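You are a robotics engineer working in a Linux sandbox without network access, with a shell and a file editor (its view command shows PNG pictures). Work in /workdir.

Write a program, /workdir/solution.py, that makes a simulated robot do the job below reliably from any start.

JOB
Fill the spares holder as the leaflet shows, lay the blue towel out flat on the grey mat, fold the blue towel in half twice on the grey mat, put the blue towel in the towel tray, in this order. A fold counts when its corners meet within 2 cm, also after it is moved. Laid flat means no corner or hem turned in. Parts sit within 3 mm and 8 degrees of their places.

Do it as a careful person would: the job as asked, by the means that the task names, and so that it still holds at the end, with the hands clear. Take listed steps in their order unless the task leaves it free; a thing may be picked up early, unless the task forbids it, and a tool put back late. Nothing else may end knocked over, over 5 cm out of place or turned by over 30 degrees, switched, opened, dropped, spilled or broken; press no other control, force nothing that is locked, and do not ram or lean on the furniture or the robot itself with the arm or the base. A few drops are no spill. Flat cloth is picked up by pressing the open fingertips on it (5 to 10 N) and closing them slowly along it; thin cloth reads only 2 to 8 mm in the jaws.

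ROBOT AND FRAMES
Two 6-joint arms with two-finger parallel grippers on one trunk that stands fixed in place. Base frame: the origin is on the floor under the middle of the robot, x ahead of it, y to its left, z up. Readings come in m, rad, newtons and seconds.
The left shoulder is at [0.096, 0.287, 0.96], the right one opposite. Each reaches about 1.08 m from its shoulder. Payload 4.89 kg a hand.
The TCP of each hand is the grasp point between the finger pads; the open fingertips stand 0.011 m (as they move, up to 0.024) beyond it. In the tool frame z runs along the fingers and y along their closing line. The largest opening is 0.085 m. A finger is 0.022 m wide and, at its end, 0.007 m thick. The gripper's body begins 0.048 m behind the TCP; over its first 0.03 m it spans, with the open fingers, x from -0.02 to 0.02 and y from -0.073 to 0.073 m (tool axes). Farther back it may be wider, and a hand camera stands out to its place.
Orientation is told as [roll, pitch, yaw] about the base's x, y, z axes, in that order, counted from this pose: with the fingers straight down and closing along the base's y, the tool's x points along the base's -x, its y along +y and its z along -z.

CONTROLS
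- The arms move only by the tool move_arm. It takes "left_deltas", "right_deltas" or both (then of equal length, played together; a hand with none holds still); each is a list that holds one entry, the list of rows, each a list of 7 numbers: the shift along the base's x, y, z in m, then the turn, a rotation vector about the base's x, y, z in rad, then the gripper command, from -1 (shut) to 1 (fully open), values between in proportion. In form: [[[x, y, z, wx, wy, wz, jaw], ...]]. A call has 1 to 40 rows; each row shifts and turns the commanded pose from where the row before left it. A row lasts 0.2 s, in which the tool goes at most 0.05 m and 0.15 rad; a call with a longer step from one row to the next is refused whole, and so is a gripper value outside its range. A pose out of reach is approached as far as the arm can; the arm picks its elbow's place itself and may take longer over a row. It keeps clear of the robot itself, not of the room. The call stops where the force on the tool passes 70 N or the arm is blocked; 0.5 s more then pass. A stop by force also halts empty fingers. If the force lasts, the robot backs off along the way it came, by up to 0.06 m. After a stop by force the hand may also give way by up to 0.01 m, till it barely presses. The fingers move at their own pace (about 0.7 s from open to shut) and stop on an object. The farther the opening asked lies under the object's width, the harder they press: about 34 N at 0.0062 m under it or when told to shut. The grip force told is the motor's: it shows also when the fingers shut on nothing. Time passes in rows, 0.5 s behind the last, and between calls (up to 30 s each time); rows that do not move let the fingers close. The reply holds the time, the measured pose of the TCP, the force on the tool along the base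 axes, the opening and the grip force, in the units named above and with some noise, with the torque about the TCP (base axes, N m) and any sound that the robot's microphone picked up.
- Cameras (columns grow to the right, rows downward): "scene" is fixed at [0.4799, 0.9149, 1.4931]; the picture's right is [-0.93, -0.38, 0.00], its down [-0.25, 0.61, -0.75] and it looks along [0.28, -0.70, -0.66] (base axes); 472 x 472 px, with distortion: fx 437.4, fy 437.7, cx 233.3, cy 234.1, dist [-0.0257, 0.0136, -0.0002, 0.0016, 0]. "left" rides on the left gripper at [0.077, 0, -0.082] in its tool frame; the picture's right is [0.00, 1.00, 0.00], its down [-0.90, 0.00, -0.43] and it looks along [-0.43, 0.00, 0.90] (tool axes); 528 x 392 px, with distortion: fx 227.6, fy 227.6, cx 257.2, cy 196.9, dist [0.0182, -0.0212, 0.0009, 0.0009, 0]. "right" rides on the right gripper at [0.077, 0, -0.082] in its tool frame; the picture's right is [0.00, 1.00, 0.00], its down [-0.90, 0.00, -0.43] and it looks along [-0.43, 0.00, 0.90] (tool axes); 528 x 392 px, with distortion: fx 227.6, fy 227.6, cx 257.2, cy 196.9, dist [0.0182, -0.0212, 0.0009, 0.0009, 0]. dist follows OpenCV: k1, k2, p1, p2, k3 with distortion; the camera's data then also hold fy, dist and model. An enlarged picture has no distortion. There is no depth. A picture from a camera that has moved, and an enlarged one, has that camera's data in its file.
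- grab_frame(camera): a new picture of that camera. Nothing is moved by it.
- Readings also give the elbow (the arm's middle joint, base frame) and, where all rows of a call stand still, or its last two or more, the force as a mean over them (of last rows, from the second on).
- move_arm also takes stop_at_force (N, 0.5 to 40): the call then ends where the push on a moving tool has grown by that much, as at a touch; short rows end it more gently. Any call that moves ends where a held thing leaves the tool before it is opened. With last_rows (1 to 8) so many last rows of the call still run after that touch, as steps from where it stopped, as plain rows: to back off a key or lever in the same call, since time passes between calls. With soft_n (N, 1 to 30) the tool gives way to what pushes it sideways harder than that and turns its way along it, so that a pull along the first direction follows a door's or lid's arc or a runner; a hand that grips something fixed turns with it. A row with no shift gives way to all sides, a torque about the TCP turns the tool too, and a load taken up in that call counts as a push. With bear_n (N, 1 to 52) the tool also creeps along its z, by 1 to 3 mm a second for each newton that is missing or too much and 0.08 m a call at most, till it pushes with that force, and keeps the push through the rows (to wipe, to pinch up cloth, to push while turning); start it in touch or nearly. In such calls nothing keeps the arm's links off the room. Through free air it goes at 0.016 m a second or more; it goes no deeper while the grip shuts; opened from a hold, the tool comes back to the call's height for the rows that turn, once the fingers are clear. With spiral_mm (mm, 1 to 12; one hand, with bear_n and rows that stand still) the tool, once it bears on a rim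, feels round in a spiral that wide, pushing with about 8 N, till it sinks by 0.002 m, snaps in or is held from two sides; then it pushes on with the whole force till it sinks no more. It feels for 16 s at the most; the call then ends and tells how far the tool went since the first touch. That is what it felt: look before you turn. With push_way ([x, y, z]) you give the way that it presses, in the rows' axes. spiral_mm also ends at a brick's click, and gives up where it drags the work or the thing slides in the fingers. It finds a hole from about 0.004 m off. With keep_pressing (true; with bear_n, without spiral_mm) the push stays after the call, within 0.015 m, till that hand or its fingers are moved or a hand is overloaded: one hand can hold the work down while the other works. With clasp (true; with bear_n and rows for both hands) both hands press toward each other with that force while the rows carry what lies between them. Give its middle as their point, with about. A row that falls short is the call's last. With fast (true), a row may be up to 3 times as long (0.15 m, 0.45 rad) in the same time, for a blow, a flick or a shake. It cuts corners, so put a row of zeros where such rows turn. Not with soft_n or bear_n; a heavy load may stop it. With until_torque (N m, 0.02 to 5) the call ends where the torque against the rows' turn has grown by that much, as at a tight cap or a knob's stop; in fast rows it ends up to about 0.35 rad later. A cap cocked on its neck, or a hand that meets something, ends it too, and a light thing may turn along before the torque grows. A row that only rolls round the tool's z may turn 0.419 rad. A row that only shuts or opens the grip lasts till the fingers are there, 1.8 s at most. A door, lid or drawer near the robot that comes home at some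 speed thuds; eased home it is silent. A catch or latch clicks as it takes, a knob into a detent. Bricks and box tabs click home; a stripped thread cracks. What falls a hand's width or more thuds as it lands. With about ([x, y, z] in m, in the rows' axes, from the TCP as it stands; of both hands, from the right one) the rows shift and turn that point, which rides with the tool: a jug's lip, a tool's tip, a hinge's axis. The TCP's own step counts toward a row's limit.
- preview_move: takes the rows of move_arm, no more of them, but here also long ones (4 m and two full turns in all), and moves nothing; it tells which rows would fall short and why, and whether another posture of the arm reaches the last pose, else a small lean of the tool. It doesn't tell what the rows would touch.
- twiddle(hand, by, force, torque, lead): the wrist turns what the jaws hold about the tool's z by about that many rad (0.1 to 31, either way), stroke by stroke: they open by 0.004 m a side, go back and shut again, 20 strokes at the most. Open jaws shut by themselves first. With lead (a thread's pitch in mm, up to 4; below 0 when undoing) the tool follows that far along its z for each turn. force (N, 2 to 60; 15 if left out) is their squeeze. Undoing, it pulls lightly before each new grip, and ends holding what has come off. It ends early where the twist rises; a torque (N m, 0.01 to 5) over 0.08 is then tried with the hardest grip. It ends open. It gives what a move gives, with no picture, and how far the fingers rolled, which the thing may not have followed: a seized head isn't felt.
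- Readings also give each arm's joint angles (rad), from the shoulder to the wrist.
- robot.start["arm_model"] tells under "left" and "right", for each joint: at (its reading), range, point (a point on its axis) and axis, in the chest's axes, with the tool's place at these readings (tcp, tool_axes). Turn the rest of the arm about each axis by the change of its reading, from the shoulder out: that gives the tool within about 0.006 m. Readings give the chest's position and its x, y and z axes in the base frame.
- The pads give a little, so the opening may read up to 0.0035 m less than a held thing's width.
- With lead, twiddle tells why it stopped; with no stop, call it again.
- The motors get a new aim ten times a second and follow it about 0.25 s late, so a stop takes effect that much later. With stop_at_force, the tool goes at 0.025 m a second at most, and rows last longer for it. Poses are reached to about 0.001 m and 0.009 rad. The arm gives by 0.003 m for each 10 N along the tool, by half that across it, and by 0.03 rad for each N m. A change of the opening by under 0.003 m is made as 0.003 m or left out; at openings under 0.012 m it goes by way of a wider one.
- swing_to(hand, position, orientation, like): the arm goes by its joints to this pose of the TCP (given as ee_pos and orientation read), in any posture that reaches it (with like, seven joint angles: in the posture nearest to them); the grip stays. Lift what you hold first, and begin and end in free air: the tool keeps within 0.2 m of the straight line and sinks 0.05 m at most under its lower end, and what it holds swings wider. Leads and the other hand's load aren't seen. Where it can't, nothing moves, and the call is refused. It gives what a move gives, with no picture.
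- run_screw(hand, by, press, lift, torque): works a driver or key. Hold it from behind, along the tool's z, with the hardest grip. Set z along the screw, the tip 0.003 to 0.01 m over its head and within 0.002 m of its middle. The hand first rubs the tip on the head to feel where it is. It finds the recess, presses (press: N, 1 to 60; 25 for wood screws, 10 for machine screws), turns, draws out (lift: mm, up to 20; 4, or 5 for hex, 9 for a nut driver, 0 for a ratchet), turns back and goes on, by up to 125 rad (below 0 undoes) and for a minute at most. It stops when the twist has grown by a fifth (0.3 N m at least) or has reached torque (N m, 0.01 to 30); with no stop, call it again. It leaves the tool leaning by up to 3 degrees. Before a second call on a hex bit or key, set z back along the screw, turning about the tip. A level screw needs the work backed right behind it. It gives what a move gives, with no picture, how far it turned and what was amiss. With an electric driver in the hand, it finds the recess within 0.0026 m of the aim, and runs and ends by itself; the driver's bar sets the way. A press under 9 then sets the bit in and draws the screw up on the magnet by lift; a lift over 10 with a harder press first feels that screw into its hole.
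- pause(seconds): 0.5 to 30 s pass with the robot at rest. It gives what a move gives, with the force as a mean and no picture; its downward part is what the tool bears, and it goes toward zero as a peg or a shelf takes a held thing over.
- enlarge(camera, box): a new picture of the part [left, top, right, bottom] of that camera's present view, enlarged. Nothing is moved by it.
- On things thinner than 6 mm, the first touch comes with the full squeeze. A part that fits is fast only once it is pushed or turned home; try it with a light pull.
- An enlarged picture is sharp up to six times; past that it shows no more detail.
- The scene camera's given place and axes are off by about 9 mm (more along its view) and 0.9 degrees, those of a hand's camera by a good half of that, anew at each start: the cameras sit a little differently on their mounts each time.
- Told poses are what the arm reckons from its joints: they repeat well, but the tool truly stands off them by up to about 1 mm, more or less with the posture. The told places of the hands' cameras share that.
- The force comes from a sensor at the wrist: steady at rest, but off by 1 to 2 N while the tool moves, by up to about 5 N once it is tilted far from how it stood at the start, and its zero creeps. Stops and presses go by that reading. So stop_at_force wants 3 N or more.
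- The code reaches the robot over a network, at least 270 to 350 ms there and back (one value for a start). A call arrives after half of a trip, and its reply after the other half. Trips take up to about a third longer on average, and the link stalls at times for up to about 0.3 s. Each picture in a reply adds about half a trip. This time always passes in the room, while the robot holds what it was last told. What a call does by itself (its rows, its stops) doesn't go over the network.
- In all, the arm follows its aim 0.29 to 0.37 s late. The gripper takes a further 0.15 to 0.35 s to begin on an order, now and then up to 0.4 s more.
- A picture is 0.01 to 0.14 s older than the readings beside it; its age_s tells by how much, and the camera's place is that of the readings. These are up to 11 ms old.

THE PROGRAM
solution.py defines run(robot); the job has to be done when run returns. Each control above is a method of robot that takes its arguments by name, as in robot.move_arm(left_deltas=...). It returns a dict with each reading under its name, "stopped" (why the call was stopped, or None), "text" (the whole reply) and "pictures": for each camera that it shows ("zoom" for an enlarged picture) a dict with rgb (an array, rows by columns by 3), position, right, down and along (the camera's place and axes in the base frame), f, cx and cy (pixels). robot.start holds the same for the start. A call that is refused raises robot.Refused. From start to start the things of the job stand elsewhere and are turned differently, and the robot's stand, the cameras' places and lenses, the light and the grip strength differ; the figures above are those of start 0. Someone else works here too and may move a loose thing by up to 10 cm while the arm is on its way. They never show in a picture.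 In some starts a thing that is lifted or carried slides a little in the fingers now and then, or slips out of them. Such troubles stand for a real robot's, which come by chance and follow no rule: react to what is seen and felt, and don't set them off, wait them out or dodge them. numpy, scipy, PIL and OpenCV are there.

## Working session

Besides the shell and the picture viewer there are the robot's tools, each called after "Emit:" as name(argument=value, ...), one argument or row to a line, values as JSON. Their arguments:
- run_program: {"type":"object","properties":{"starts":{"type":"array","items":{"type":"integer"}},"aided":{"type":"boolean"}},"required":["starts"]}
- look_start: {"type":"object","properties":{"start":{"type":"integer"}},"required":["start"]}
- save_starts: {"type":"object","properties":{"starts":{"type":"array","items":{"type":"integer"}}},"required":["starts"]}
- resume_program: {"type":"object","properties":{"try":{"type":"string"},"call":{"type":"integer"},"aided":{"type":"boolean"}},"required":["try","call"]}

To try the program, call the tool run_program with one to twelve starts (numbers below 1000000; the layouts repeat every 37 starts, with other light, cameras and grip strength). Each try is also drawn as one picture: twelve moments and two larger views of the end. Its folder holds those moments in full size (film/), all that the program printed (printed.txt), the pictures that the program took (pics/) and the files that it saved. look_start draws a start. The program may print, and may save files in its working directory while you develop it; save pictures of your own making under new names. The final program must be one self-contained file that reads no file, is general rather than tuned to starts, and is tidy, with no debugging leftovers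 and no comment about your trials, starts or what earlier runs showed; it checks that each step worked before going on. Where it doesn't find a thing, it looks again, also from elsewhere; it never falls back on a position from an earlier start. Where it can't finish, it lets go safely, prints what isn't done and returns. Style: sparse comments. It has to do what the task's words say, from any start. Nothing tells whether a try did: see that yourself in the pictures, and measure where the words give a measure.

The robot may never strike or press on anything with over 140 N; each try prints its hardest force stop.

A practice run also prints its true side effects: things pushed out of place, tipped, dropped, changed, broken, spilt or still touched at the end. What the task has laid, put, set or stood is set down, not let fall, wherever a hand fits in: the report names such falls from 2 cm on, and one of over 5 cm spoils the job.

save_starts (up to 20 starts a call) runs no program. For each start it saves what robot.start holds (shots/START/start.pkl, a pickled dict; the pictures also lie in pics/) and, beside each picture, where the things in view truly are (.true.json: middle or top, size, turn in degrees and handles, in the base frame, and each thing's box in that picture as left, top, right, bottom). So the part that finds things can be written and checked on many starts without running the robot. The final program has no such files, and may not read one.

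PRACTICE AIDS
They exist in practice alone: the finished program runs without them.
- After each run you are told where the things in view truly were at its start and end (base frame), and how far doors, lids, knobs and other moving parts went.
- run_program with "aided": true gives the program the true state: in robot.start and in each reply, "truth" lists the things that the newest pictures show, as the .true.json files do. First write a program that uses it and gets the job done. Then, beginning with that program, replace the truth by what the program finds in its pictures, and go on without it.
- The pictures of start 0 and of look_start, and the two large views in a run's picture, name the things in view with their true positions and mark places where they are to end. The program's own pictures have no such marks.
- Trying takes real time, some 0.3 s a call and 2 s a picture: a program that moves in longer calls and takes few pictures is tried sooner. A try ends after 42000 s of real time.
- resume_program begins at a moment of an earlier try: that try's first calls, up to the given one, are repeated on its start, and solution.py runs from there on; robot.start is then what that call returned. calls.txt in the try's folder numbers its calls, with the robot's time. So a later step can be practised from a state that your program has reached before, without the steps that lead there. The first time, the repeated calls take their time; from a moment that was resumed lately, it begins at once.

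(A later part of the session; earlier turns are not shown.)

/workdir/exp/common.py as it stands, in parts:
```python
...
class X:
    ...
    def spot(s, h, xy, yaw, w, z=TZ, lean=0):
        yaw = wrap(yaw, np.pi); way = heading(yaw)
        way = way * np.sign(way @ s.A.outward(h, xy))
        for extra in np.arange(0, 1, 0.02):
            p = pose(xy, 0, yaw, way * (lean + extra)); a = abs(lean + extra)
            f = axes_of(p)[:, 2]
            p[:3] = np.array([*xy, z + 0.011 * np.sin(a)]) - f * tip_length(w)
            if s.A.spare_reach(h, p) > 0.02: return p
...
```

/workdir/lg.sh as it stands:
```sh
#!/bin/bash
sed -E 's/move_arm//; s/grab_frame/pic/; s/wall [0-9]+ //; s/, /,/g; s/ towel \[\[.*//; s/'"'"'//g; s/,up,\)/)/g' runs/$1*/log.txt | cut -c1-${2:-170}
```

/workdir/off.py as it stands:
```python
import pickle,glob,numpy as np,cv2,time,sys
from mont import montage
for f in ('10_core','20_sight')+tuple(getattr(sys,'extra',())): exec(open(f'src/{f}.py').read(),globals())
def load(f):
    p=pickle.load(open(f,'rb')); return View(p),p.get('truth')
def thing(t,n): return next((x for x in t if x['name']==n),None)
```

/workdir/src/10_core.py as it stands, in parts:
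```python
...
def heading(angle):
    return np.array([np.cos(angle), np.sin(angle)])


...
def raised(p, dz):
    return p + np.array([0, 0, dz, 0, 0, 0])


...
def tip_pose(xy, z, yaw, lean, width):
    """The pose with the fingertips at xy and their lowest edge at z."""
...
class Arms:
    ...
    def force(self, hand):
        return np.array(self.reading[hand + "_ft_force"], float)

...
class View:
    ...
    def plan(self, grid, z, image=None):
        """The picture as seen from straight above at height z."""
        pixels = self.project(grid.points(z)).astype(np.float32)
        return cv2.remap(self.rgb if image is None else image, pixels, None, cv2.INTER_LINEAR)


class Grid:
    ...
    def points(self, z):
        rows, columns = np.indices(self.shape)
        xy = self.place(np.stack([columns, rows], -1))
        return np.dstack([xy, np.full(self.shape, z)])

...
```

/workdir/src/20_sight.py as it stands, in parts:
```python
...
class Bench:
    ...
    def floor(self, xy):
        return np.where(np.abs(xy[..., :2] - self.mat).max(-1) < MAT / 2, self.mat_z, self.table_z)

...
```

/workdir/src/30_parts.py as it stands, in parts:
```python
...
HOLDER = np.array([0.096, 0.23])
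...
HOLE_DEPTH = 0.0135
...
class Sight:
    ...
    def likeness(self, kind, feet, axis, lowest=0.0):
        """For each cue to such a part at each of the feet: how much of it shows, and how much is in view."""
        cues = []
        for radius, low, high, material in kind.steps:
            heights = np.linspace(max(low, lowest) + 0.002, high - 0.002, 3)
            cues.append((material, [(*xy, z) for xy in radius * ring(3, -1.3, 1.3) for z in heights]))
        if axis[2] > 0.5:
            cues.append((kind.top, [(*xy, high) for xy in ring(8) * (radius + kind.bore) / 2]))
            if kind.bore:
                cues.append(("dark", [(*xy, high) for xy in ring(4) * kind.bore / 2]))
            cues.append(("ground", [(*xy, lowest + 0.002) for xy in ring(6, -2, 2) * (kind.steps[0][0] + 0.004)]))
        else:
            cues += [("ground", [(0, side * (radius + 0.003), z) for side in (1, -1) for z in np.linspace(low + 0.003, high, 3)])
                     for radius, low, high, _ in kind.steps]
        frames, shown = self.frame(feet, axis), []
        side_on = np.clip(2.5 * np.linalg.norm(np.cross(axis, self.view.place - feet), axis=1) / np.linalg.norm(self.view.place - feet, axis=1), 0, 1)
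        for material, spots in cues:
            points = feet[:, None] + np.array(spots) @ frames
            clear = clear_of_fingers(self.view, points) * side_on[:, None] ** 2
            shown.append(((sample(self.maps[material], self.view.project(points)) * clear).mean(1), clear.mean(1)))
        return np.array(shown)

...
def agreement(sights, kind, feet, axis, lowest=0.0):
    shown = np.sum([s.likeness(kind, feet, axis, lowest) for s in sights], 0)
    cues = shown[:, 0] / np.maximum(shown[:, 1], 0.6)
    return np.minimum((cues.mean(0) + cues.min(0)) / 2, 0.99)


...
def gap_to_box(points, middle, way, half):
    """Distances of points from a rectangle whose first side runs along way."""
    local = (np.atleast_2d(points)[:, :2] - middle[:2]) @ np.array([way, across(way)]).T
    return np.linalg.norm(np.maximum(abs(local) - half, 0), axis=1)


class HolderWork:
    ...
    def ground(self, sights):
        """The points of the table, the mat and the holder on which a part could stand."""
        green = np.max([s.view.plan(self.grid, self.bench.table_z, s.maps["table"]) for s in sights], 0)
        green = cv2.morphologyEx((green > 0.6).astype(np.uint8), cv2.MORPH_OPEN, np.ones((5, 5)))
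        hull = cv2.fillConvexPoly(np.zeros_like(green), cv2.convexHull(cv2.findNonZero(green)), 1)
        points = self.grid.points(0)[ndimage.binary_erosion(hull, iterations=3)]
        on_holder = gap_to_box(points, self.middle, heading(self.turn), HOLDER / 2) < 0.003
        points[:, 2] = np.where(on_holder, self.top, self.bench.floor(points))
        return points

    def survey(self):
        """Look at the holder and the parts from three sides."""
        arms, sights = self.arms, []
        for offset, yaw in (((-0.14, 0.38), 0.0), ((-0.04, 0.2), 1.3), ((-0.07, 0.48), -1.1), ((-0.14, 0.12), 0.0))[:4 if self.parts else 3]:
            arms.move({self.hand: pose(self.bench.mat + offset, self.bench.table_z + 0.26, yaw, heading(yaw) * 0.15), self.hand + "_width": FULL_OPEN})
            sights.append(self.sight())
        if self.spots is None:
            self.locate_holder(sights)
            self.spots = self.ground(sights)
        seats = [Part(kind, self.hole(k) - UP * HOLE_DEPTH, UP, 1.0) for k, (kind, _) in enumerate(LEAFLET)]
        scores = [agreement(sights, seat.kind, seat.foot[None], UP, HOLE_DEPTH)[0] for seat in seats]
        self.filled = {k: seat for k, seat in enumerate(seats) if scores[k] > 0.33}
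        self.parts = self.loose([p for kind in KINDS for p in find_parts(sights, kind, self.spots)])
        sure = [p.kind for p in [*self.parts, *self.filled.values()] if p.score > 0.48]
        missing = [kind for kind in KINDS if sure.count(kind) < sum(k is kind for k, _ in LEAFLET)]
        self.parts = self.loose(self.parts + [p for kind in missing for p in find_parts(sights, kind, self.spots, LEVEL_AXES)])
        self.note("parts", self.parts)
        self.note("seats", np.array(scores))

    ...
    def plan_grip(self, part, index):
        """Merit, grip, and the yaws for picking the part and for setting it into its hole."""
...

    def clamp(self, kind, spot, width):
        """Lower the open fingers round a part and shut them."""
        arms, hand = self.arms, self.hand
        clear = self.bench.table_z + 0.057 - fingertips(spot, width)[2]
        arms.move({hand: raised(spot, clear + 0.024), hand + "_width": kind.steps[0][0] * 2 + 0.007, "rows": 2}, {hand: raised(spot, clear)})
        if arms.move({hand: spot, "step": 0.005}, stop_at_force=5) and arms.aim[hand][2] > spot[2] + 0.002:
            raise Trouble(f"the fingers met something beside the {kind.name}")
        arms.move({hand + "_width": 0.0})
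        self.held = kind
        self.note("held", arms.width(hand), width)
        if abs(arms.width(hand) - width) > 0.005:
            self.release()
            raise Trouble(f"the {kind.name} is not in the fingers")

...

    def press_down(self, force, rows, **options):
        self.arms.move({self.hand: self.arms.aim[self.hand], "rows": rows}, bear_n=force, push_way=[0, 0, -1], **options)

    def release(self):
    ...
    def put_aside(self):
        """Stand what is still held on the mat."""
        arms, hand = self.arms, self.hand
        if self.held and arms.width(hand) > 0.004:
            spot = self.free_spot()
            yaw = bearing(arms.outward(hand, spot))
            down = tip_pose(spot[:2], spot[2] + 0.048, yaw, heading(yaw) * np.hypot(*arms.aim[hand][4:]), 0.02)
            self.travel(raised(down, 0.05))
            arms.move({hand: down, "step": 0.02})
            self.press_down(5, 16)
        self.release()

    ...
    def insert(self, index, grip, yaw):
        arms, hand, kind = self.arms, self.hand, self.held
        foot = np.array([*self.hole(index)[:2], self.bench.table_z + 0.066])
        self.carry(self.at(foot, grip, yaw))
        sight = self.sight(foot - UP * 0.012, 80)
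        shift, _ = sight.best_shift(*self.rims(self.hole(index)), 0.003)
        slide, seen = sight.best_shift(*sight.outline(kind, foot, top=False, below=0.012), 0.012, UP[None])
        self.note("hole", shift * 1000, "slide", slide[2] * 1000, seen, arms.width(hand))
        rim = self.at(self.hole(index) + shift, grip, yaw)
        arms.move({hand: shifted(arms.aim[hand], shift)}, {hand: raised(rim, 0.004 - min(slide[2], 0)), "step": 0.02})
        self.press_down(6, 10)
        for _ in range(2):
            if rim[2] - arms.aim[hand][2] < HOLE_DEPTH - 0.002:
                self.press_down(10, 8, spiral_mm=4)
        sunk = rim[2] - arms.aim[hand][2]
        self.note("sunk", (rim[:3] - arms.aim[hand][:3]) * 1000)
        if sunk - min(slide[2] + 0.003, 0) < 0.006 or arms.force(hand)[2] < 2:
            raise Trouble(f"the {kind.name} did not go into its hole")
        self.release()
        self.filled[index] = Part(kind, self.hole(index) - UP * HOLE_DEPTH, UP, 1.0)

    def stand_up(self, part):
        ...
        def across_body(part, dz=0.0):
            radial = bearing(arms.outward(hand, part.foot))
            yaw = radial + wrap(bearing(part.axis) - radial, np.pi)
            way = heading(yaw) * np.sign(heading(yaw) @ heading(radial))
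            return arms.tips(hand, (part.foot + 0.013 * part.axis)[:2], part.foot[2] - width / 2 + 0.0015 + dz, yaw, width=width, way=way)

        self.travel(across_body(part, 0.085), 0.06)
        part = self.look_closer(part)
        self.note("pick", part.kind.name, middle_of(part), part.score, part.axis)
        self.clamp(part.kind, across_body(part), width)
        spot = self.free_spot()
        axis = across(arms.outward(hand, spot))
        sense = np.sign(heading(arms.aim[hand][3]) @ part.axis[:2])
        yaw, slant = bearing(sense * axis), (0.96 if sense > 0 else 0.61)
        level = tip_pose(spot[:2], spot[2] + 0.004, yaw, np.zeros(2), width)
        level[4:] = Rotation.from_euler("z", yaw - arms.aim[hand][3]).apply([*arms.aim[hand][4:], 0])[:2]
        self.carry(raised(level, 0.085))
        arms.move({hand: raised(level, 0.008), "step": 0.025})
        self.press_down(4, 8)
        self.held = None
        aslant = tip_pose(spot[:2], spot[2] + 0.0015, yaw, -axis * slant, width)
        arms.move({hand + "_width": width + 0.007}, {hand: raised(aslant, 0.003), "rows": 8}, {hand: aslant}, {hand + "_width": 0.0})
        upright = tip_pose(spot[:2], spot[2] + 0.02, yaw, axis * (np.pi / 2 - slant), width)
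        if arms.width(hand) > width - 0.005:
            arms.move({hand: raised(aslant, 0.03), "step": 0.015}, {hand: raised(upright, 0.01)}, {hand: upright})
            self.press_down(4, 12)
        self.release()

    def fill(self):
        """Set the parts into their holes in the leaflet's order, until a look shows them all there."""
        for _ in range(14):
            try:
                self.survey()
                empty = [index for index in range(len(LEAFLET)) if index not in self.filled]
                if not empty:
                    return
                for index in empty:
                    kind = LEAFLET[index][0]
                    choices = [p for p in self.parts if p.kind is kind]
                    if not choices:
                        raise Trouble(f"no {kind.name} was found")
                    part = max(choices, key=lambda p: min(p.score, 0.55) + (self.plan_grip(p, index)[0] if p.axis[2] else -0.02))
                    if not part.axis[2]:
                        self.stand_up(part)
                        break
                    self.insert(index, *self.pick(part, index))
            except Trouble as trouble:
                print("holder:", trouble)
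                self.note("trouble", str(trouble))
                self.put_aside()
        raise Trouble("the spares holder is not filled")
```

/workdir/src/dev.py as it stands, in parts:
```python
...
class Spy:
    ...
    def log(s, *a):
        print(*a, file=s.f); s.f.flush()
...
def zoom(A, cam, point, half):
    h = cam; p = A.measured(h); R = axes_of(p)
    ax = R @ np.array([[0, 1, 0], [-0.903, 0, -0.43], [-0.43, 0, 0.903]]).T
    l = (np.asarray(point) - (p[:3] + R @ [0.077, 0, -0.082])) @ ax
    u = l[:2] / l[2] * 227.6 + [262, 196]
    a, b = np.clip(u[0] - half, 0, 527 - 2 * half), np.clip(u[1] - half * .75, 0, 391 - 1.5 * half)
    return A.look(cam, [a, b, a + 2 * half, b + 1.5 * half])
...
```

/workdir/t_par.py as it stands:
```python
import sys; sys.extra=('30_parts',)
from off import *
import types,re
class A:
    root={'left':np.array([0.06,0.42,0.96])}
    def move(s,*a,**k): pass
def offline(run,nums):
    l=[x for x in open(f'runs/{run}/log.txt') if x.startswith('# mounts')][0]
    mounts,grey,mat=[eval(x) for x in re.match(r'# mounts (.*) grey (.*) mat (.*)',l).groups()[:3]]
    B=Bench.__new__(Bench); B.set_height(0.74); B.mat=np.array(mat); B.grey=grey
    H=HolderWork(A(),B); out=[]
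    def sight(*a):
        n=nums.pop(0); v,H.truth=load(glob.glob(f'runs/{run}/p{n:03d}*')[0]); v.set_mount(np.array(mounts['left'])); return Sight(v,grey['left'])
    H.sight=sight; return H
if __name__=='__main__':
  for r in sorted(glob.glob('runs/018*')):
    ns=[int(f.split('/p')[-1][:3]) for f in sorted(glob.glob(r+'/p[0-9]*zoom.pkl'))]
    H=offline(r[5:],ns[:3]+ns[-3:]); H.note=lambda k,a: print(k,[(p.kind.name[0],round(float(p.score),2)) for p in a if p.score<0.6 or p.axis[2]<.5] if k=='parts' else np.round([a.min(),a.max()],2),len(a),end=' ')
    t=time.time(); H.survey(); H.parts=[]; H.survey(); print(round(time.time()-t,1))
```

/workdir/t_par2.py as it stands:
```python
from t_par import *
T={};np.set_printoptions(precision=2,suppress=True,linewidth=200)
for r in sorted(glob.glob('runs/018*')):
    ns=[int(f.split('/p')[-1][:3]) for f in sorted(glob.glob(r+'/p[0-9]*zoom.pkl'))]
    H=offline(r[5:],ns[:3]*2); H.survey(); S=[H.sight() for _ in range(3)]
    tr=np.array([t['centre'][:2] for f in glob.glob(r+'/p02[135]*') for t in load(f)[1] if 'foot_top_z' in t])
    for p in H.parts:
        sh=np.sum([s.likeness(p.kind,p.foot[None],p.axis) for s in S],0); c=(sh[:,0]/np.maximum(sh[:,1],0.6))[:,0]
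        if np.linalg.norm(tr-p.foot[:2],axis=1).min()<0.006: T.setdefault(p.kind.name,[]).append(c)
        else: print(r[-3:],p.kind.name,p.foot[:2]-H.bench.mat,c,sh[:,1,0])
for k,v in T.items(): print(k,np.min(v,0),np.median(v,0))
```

View /workdir/view/a.png

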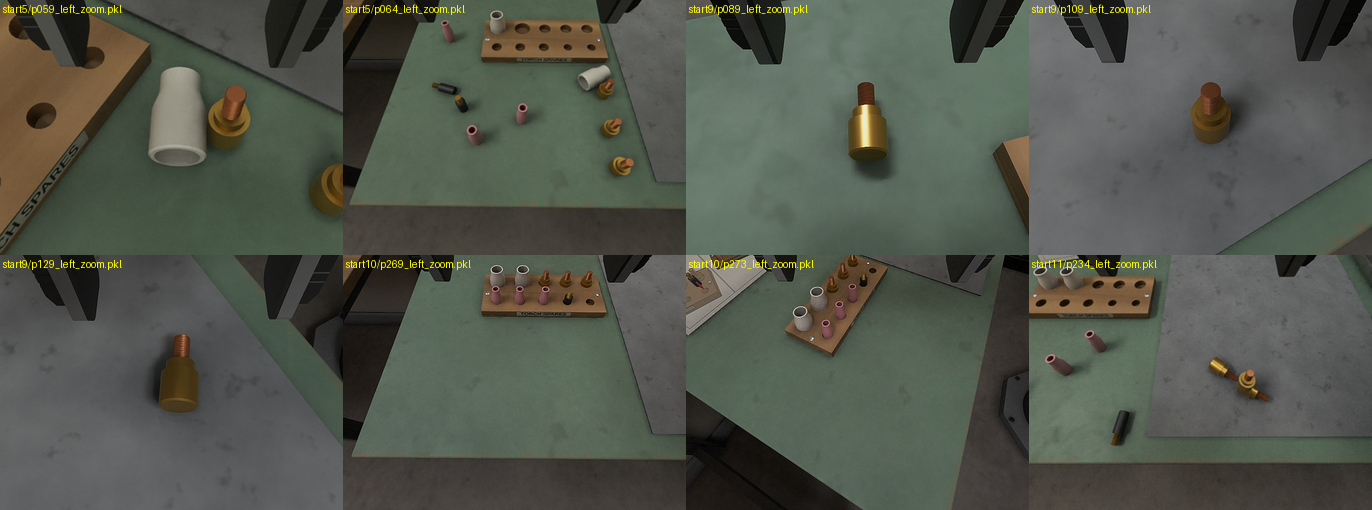

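```bash
cd /workdir && python3 - <<'E'
s=open('src/30_parts.py').read()
a=s.index('        green = np.max([s.view.plan(self.grid, self.bench.table_z'); b=s.index('    def survey(self)')
s=s[:a]+'''        points = self.grid.points(0)
        on_holder = gap_to_box(points.reshape(-1, 3), self.middle, heading(self.turn), HOLDER / 2).reshape(self.grid.shape) < 0.003
        points[..., 2] = np.where(on_holder, self.top, self.bench.floor(points))
        green = np.max([s.view.plan(self.grid, self.bench.table_z, s.maps["table"] + s.maps["shade"]) for s in sights], 0)
        level = ndimage.binary_opening(green > 0.6, iterations=2) | (points[..., 2] > self.bench.table_z)
        level = cv2.morphologyEx(np.pad(level, 40).astype(np.uint8), cv2.MORPH_CLOSE, np.ones((31, 31)))[40:-40, 40:-40]
        return points[ndimage.binary_erosion(level, iterations=3)]

'''+s[b:]
s=s.replace('''        self.press_down(6, 10)
        for _ in range(2):
            if rim[2] - arms.aim[hand][2] < HOLE_DEPTH - 0.002:
                self.press_down(10, 8, spiral_mm=4)
        sunk = rim[2] - arms.aim[hand][2]
''','''        for spiral in (3, 6):
            arms.move({hand: arms.aim[hand], "rows": 8}, bear_n=8, push_way=[0, 0, -1], spiral_mm=spiral)
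            sunk = rim[2] - arms.aim[hand][2]
            if sunk > HOLE_DEPTH - 0.003:
                break
''').replace(" or arms.force(hand)[2] < 2:",":")
s=s.replace('''    def press_down(self, force, rows, **options):
        self.arms.move({self.hand: self.arms.aim[self.hand], "rows": rows}, bear_n=force, push_way=[0, 0, -1], **options)
''','''    def touch_down(self, most):
        self.arms.move({self.hand: raised(self.arms.aim[self.hand], -most), "step": 0.0015}, stop_at_force=4)
''').replace("self.press_down(5, 16)","self.touch_down(0.045)").replace("self.press_down(4, 8)","self.touch_down(0.015)").replace("self.press_down(4, 12)","self.touch_down(0.02)")
s=s.replace("down = tip_pose(spot[:2], spot[2] + 0.048,","down = tip_pose(spot[:2], spot[2] + self.held.grip[0] + 0.018,")
s=s.replace('''    def clamp(self, kind, spot, width):''','''    def clamp(self, kind, spot, width, play=0.007):''').replace('''hand + "_width": kind.steps[0][0] * 2 + 0.007, "rows": 2}''','''hand + "_width": kind.steps[0][0] * 2 + play, "rows": 2}''').replace("self.clamp(part.kind, across_body(part), width)","self.clamp(part.kind, across_body(part), width, 0.011)")
s=s.replace('''(((-0.14, 0.38), 0.0), ((-0.04, 0.2), 1.3), ((-0.07, 0.48), -1.1), ((-0.14, 0.12), 0.0))[:4 if self.parts else 3]:''','''(((-0.14, 0.38), 0.0), ((-0.04, 0.2), 1.3), ((-0.07, 0.48), -1.1), ((-0.16, 0.12), 0.0)):''')
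s=s.replace("from three sides","from several sides")
s=s.replace("min(p.score, 0.55) + (self.plan_grip(p, index)[0] if p.axis[2] else -0.02))","min(p.score, 0.55) + (self.plan_grip(p, index)[0] if p.axis[2] else -0.05))")
open('src/30_parts.py','w').write(s)
E
cat > t_par3.py <<'E'
from t_par import *
def offl(run):
    l=[x for x in open(f'runs/{run}/log.txt') if x.startswith('# mounts')][0]
    open('/tmp/l','w').write(l)
for s in (2,5,9,10,11):
    r=f'019_start{s}'; txt=open(f'runs/{r}/log.txt').read(); open(f'runs/{r}/log.txt','w').write(re.sub(r'(# mounts .*\]) 0\.7\d+\n',r'\1\n',txt))
    ends=[int(l.split()[2]) for l in txt.split('\n') if l.startswith('# parts')]
    nums=[n for e in (ends[1],ends[2],ends[-1]) for n in (e-6,e-4,e-2,e)]
    H=offline(r,nums)
    def note(k,a):
        if k=='parts':
            tr=np.array([t['centre'][:2] for t in H.truth if 'foot_top_z' in t])
            print(s,len(a),[(p.kind.name[0],round(float(p.score),2),'up' if p.axis[2] else 'LY',np.round(p.foot[:2]-H.bench.mat,2).tolist()) for p in a if p.score<0.5 or not p.axis[2] or p.foot[2]>0.741])
    H.note=note
    for _ in range(3):
        try: H.survey()
        except IndexError: pass
E
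python3 t_par3.py | cut -c1-420
```

```text
2 36 [('s', 0.97, 'LY', [-0.12, 0.51]), ('w', 0.74, 'LY', [0.18, 0.43]), ('b', 0.73, 'LY', [-0.06, 0.3]), ('w', 0.67, 'LY', [-0.03, 0.3]), ('w', 0.65, 'LY', [0.21, 0.2]), ('w', 0.61, 'LY', [0.2, 0.27]), ('w', 0.59, 'LY', [0.21, 0.23]), ('w', 0.58, 'LY', [0.2, 0.19]), ('s', 0.53, 'LY', [-0.14, 0.49]), ('w', 0.51, 'LY', [-0.22, 0.52]), ('s', 0.5, 'LY', [-0.08, 0.55]), ('w', 0.5, 'LY', [0.2, 0.13]), ('w', 0.49, 'LY', [0
2 36 [('s', 0.96, 'LY', [-0.12, 0.51]), ('w', 0.77, 'LY', [0.18, 0.43]), ('b', 0.72, 'LY', [-0.06, 0.3]), ('w', 0.68, 'LY', [-0.03, 0.3]), ('w', 0.62, 'LY', [0.21, 0.22]), ('w', 0.62, 'LY', [0.2, 0.32]), ('w', 0.62, 'up', [-0.13, 0.06]), ('w', 0.6, 'LY', [0.19, 0.15]), ('w', 0.59, 'LY', [0.2, 0.29]), ('w', 0.59, 'LY', [0.2, 0.25]), ('s', 0.53, 'LY', [-0.14, 0.49]), ('w', 0.5, 'LY', [-0.22, 0.53]), ('s', 0.49, 'LY', [
2 34 [('s', 0.96, 'LY', [-0.12, 0.51]), ('w', 0.82, 'LY', [-0.13, 0.07]), ('b', 0.7, 'LY', [-0.06, 0.3]), ('w', 0.63, 'LY', [0.2, 0.42]), ('w', 0.6, 'LY', [0.2, 0.16]), ('w', 0.57, 'LY', [0.2, 0.2]), ('w', 0.57, 'LY', [0.2, 0.27]), ('w', 0.56, 'LY', [0.21, 0.23]), ('s', 0.52, 'LY', [-0.14, 0.49]), ('s', 0.5, 'LY', [-0.08, 0.55]), ('w', 0.49, 'LY', [-0.22, 0.53]), ('w', 0.49, 'LY', [-0.22, 0.5]), ('w', 0.48, 'LY', [-0
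5 29 [('w', 0.69, 'LY', [-0.05, 0.27]), ('w', 0.65, 'LY', [0.21, 0.22]), ('b', 0.64, 'LY', [-0.06, 0.49]), ('w', 0.64, 'LY', [0.21, 0.41]), ('w', 0.62, 'LY', [0.21, 0.27]), ('w', 0.59, 'LY', [0.21, 0.27]), ('w', 0.56, 'LY', [0.19, 0.14]), ('w', 0.52, 'LY', [-0.21, 0.5]), ('w', 0.51, 'LY', [-0.22, 0.38]), ('w', 0.5, 'LY', [-0.21, 0.46]), ('w', 0.48, 'LY', [-0.21, 0.12]), ('w', 0.48, 'LY', [-0.21, 0.42]), ('w', 0.47, '
5 31 [('w', 0.71, 'LY', [-0.05, 0.27]), ('w', 0.66, 'LY', [0.21, 0.22]), ('b', 0.63, 'LY', [-0.06, 0.49]), ('w', 0.62, 'LY', [0.21, 0.43]), ('w', 0.62, 'LY', [0.21, 0.27]), ('w', 0.59, 'LY', [0.21, 0.27]), ('w', 0.58, 'LY', [0.19, 0.14]), ('w', 0.52, 'LY', [-0.22, 0.38]), ('w', 0.52, 'LY', [-0.21, 0.49]), ('w', 0.5, 'LY', [-0.21, 0.44]), ('w', 0.5, 'LY', [-0.21, 0.34]), ('w', 0.49, 'LY', [-0.21, 0.12]), ('w', 0.48, '
9 10 [('g', 0.63, 'LY', [-0.07, 0.46])]
9 6 [('g', 0.63, 'up', [-0.13, 0.06])]
9 6 [('g', 0.68, 'up', [-0.13, 0.06])]
10 36 [('s', 0.8, 'LY', [-0.08, 0.37]), ('w', 0.72, 'LY', [-0.09, 0.42]), ('b', 0.66, 'LY', [-0.15, 0.33]), ('w', 0.64, 'LY', [0.22, 0.23]), ('w', 0.61, 'LY', [0.23, 0.27]), ('w', 0.6, 'LY', [0.23, 0.23]), ('w', 0.59, 'LY', [0.23, 0.48]), ('w', 0.56, 'LY', [0.21, 0.16]), ('s', 0.56, 'LY', [-0.03, 0.33]), ('w', 0.54, 'LY', [0.23, 0.48]), ('w', 0.51, 'LY', [-0.22, 0.44]), ('w', 0.51, 'LY', [-0.22, 0.52]), ('s', 0.5, 'L
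10 12 [('s', 0.84, 'LY', [-0.08, 0.37]), ('b', 0.69, 'LY', [-0.15, 0.33]), ('w', 0.56, 'up', [-0.06, 0.09]), ('s', 0.55, 'LY', [-0.03, 0.33]), ('s', 0.54, 'LY', [-0.1, 0.37]), ('s', 0.41, 'LY', [-0.05, 0.35])]
11 11 [('g', 0.74, 'LY', [-0.1, 0.44]), ('b', 0.63, 'LY', [-0.16, 0.23]), ('b', 0.46, 'LY', [-0.17, 0.23])]
11 9 [('g', 0.75, 'LY', [-0.1, 0.44]), ('b', 0.62, 'LY', [-0.16, 0.23]), ('g', 0.58, 'up', [-0.13, 0.06]), ('b', 0.46, 'LY', [-0.17, 0.23])]
11 8 [('g', 0.63, 'LY', [-0.09, 0.1]), ('b', 0.63, 'LY', [-0.16, 0.23]), ('g', 0.58, 'LY', [-0.13, 0.06]), ('g', 0.51, 'LY', [-0.14, 0.05])]
```

```bash
cd /workdir && python3 - <<'E'
s=open('src/30_parts.py').read()
s=s.replace('''            cues += [("ground", [(0, side * (radius + 0.003), z) for side in (1, -1) for z in np.linspace(low + 0.003, high, 3)])
                     for radius, low, high, _ in kind.steps]
''','''            cues += [("ground", [(0, side * (radius + 0.003), z) for z in np.linspace(low + 0.003, high, 3)])
                     for radius, low, high, _ in kind.steps for side in (1, -1)]
            cues += [("ground", [(0, side * 0.003, z) for side in (1, -1)]) for z in (-0.004 - kind.steps[0][0], high + 0.004 + radius)]
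''').replace('''    return np.minimum((cues.mean(0) + cues.min(0)) / 2, 0.99)''','''    strict = 0.5 if axis[2] else 0.7
    return np.minimum((1 - strict) * cues.mean(0) + strict * cues.min(0), 0.99)''')
s=s.replace("return points[ndimage.binary_erosion(level, iterations=3)]","return points[ndimage.binary_erosion(level, iterations=4)]")
open('src/30_parts.py','w').write(s)
E
python3 t_par3.py | cut -c1-420; python3 t_par2.py | tail -8
```

```text
2 10 [('s', 0.94, 'LY', [-0.12, 0.51]), ('b', 0.63, 'LY', [-0.06, 0.3]), ('w', 0.6, 'LY', [-0.04, 0.3])]
2 10 [('s', 0.92, 'LY', [-0.12, 0.51]), ('b', 0.66, 'LY', [-0.06, 0.3]), ('w', 0.62, 'LY', [-0.04, 0.3]), ('w', 0.62, 'up', [-0.13, 0.06])]
2 9 [('s', 0.93, 'LY', [-0.12, 0.51]), ('w', 0.82, 'LY', [-0.13, 0.07]), ('b', 0.68, 'LY', [-0.06, 0.3])]
5 10 [('b', 0.63, 'LY', [-0.06, 0.49]), ('b', 0.42, 'LY', [-0.05, 0.5])]
5 11 [('b', 0.61, 'LY', [-0.06, 0.49]), ('w', 0.47, 'LY', [-0.05, 0.27]), ('b', 0.41, 'LY', [-0.05, 0.5]), ('w', 0.4, 'LY', [0.12, 0.39])]
9 10 [('g', 0.58, 'LY', [-0.07, 0.46])]
9 6 [('g', 0.63, 'up', [-0.13, 0.06])]
9 6 [('g', 0.68, 'up', [-0.13, 0.06])]
10 11 [('w', 0.71, 'LY', [-0.09, 0.41]), ('b', 0.64, 'LY', [-0.15, 0.33]), ('s', 0.55, 'LY', [-0.07, 0.37]), ('s', 0.43, 'LY', [-0.06, 0.39])]
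10 9 [('s', 0.75, 'LY', [-0.08, 0.37]), ('b', 0.66, 'LY', [-0.15, 0.33]), ('w', 0.56, 'up', [-0.06, 0.09])]
11 10 [('g', 0.71, 'LY', [-0.1, 0.44]), ('b', 0.62, 'LY', [-0.16, 0.23])]
11 8 [('g', 0.72, 'LY', [-0.1, 0.44]), ('b', 0.61, 'LY', [-0.16, 0.23]), ('g', 0.58, 'up', [-0.13, 0.06])]
11 7 [('b', 0.62, 'LY', [-0.16, 0.23]), ('g', 0.49, 'LY', [-0.12, 0.06]), ('g', 0.43, 'LY', [-0.08, 0.11])]Traceback (most recent call last):
  File "/workdir/t_par2.py", line 5, in <module>
    H=offline(r[5:],ns[:3]*2); H.survey(); S=[H.sight() for _ in range(3)]
                                              ~~~~~~~^^
  File "/workdir/t_par.py", line 13, in sight
    n=nums.pop(0); v,H.truth=load(glob.glob(f'runs/{run}/p{n:03d}*')[0]); v.set_mount(np.array(mounts['left'])); return Sight(v,grey['left'])
IndexError: pop from empty list
```

```bash
cd /workdir && python3 - <<'E'
import pickle,glob
last=None
for f in sorted(glob.glob('runs/019_start2/p[0-9]*zoom.pkl')):
    t=pickle.load(open(f,'rb'))['truth']; w=[(x['centre'],x.get('tilt')) for x in t if 'wide' in x['name']]
    if w!=last and len(w)==2 or any(c[2]<0.5 for c,_ in w) and last and all(c[2]>0.5 for c,_ in last): print(f[-18:],w); last=w
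E
./lg.sh 019_start2 130 | grep -E '^# (pick|trouble)' | sed -n '17,40p' | cut -c1-80; grep -i -n 'sound\|crack\|thud' runs/019_start2/log.txt | cut -c1-60,150-330 | head
```

```text
p021_left_zoom.pkl [([0.691, 0.378, 0.764], 0), ([0.74, 0.31, 0.764], 0)]
p041_left_zoom.pkl [([0.691, 0.378, 0.764], 0), ([0.776, 0.261, 0.755], 90)]
p054_left_zoom.pkl [([0.895, 0.373, 0.83], 0), ([0.776, 0.261, 0.755], 90)]
p063_left_zoom.pkl [([0.69, 0.01, 0.768], 0), ([0.776, 0.261, 0.755], 90)]
p206_left_zoom.pkl [([0.682, -0.002, 0.759], 90), ([-1.317, -4.139, -60.016], 130)]
# pick 153 wide cup [1.04 0.38 0.76] 0.6017 [0.9659 0.2588 0.    ] err [-263.3,-
# trouble 155 the fingers met something beside the wide cup
# pick 166 wide cup [1.03 0.37 0.76] 0.5125 [0.9659 0.2588 0.    ] err [-255.3,-
# trouble 170 the wide cup is not in the fingers
# pick 181 wide cup [1.06 0.38 0.76] 0.5974 [0.9659 0.2588 0.    ] err [-281.3,-
# trouble 183 the fingers met something beside the wide cup
# pick 194 wide cup [0.77   0.2727 0.7552] 0.7262 [ 0.5   -0.866  0.   ] err [6.
# pick 214 wide cup [1.03 0.37 0.76] 0.5162 [0.9659 0.2588 0.    ] err [-351.3,-
# trouble 218 the wide cup is not in the fingers
# trouble 227 the left hand cant reach [1.04 0.15]
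# pick 238 wide cup [1.03 0.37 0.76] 0.5322 [0.9659 0.2588 0.    ] err [-351.3,-
# trouble 242 the wide cup is not in the fingers
```

```bash
cd /workdir && ./lg.sh 019_start2 200 | grep -A13 'pick 194'; grep -c . runs/019_start2/calls.txt; sed -n '197,205p' runs/019_start2/calls.txt | cut -c1-250
```

```text
# pick 194 wide cup [0.77   0.2727 0.7552] 0.7262 [ 0.5   -0.866  0.   ] err [6.0,-11.7]
195  t 501.9 | l [0.7668,0.2775,0.8206] F [0.1,-0.5,1.0] w 0.0372 
196  t 505.3 | l [0.7675,0.2777,0.7654] F [-0.2,-0.7,0.7] w 0.0372 {stop_at_force: 5}
197  t 506.9 | l [0.7674,0.2777,0.7654] F [0.3,-0.8,0.7] w 0.0293 
# held 197 0.0293 0.03
198  t 511.8 | l [0.6905,0.0095,0.8571] F [0.3,-0.5,-0.1] w 0.0293 
199  t 513.7 | l [0.6913,0.0091,0.795] F [-5.8,2.6,31.3] w 0.0288 
200  t 516.3 | l [0.6908,0.0091,0.7952] F [1.2,0.3,3.8] w 0.0288 {bear_n: 4,push_way: [0,0,-1]}
201  t 521.0 | l [0.7005,0.0262,0.7667] F [-0.1,3.0,2.5] w 0.0295 
202  t 524.8 | l [0.6826,-0.0004,0.7874] F [-0.1,-2.4,0.5] w 0.0295 
203  t 528.2 | l [0.6822,-0.0004,0.7798] F [0.0,-2.4,0.0] w 0.0295 {bear_n: 4,push_way: [0,0,-1]}
204  t 530.6 | l [0.6825,-0.0004,0.8454] F [-0.2,-2.3,0.1] w 0.0353 
205  t 534.8 | l [0.6805,0.329,1.0001] F [-0.3,-0.9,0.1] w 0.0852  TEXT heard: crash
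206 enlarge
243
197 506.9 s move_arm
198 511.8 s move_arm
199 513.7 s move_arm
200 516.3 s move_arm
201 521.0 s move_arm
202 524.8 s move_arm
203 528.2 s move_arm
204 530.6 s move_arm
205 534.8 s move_arm
```

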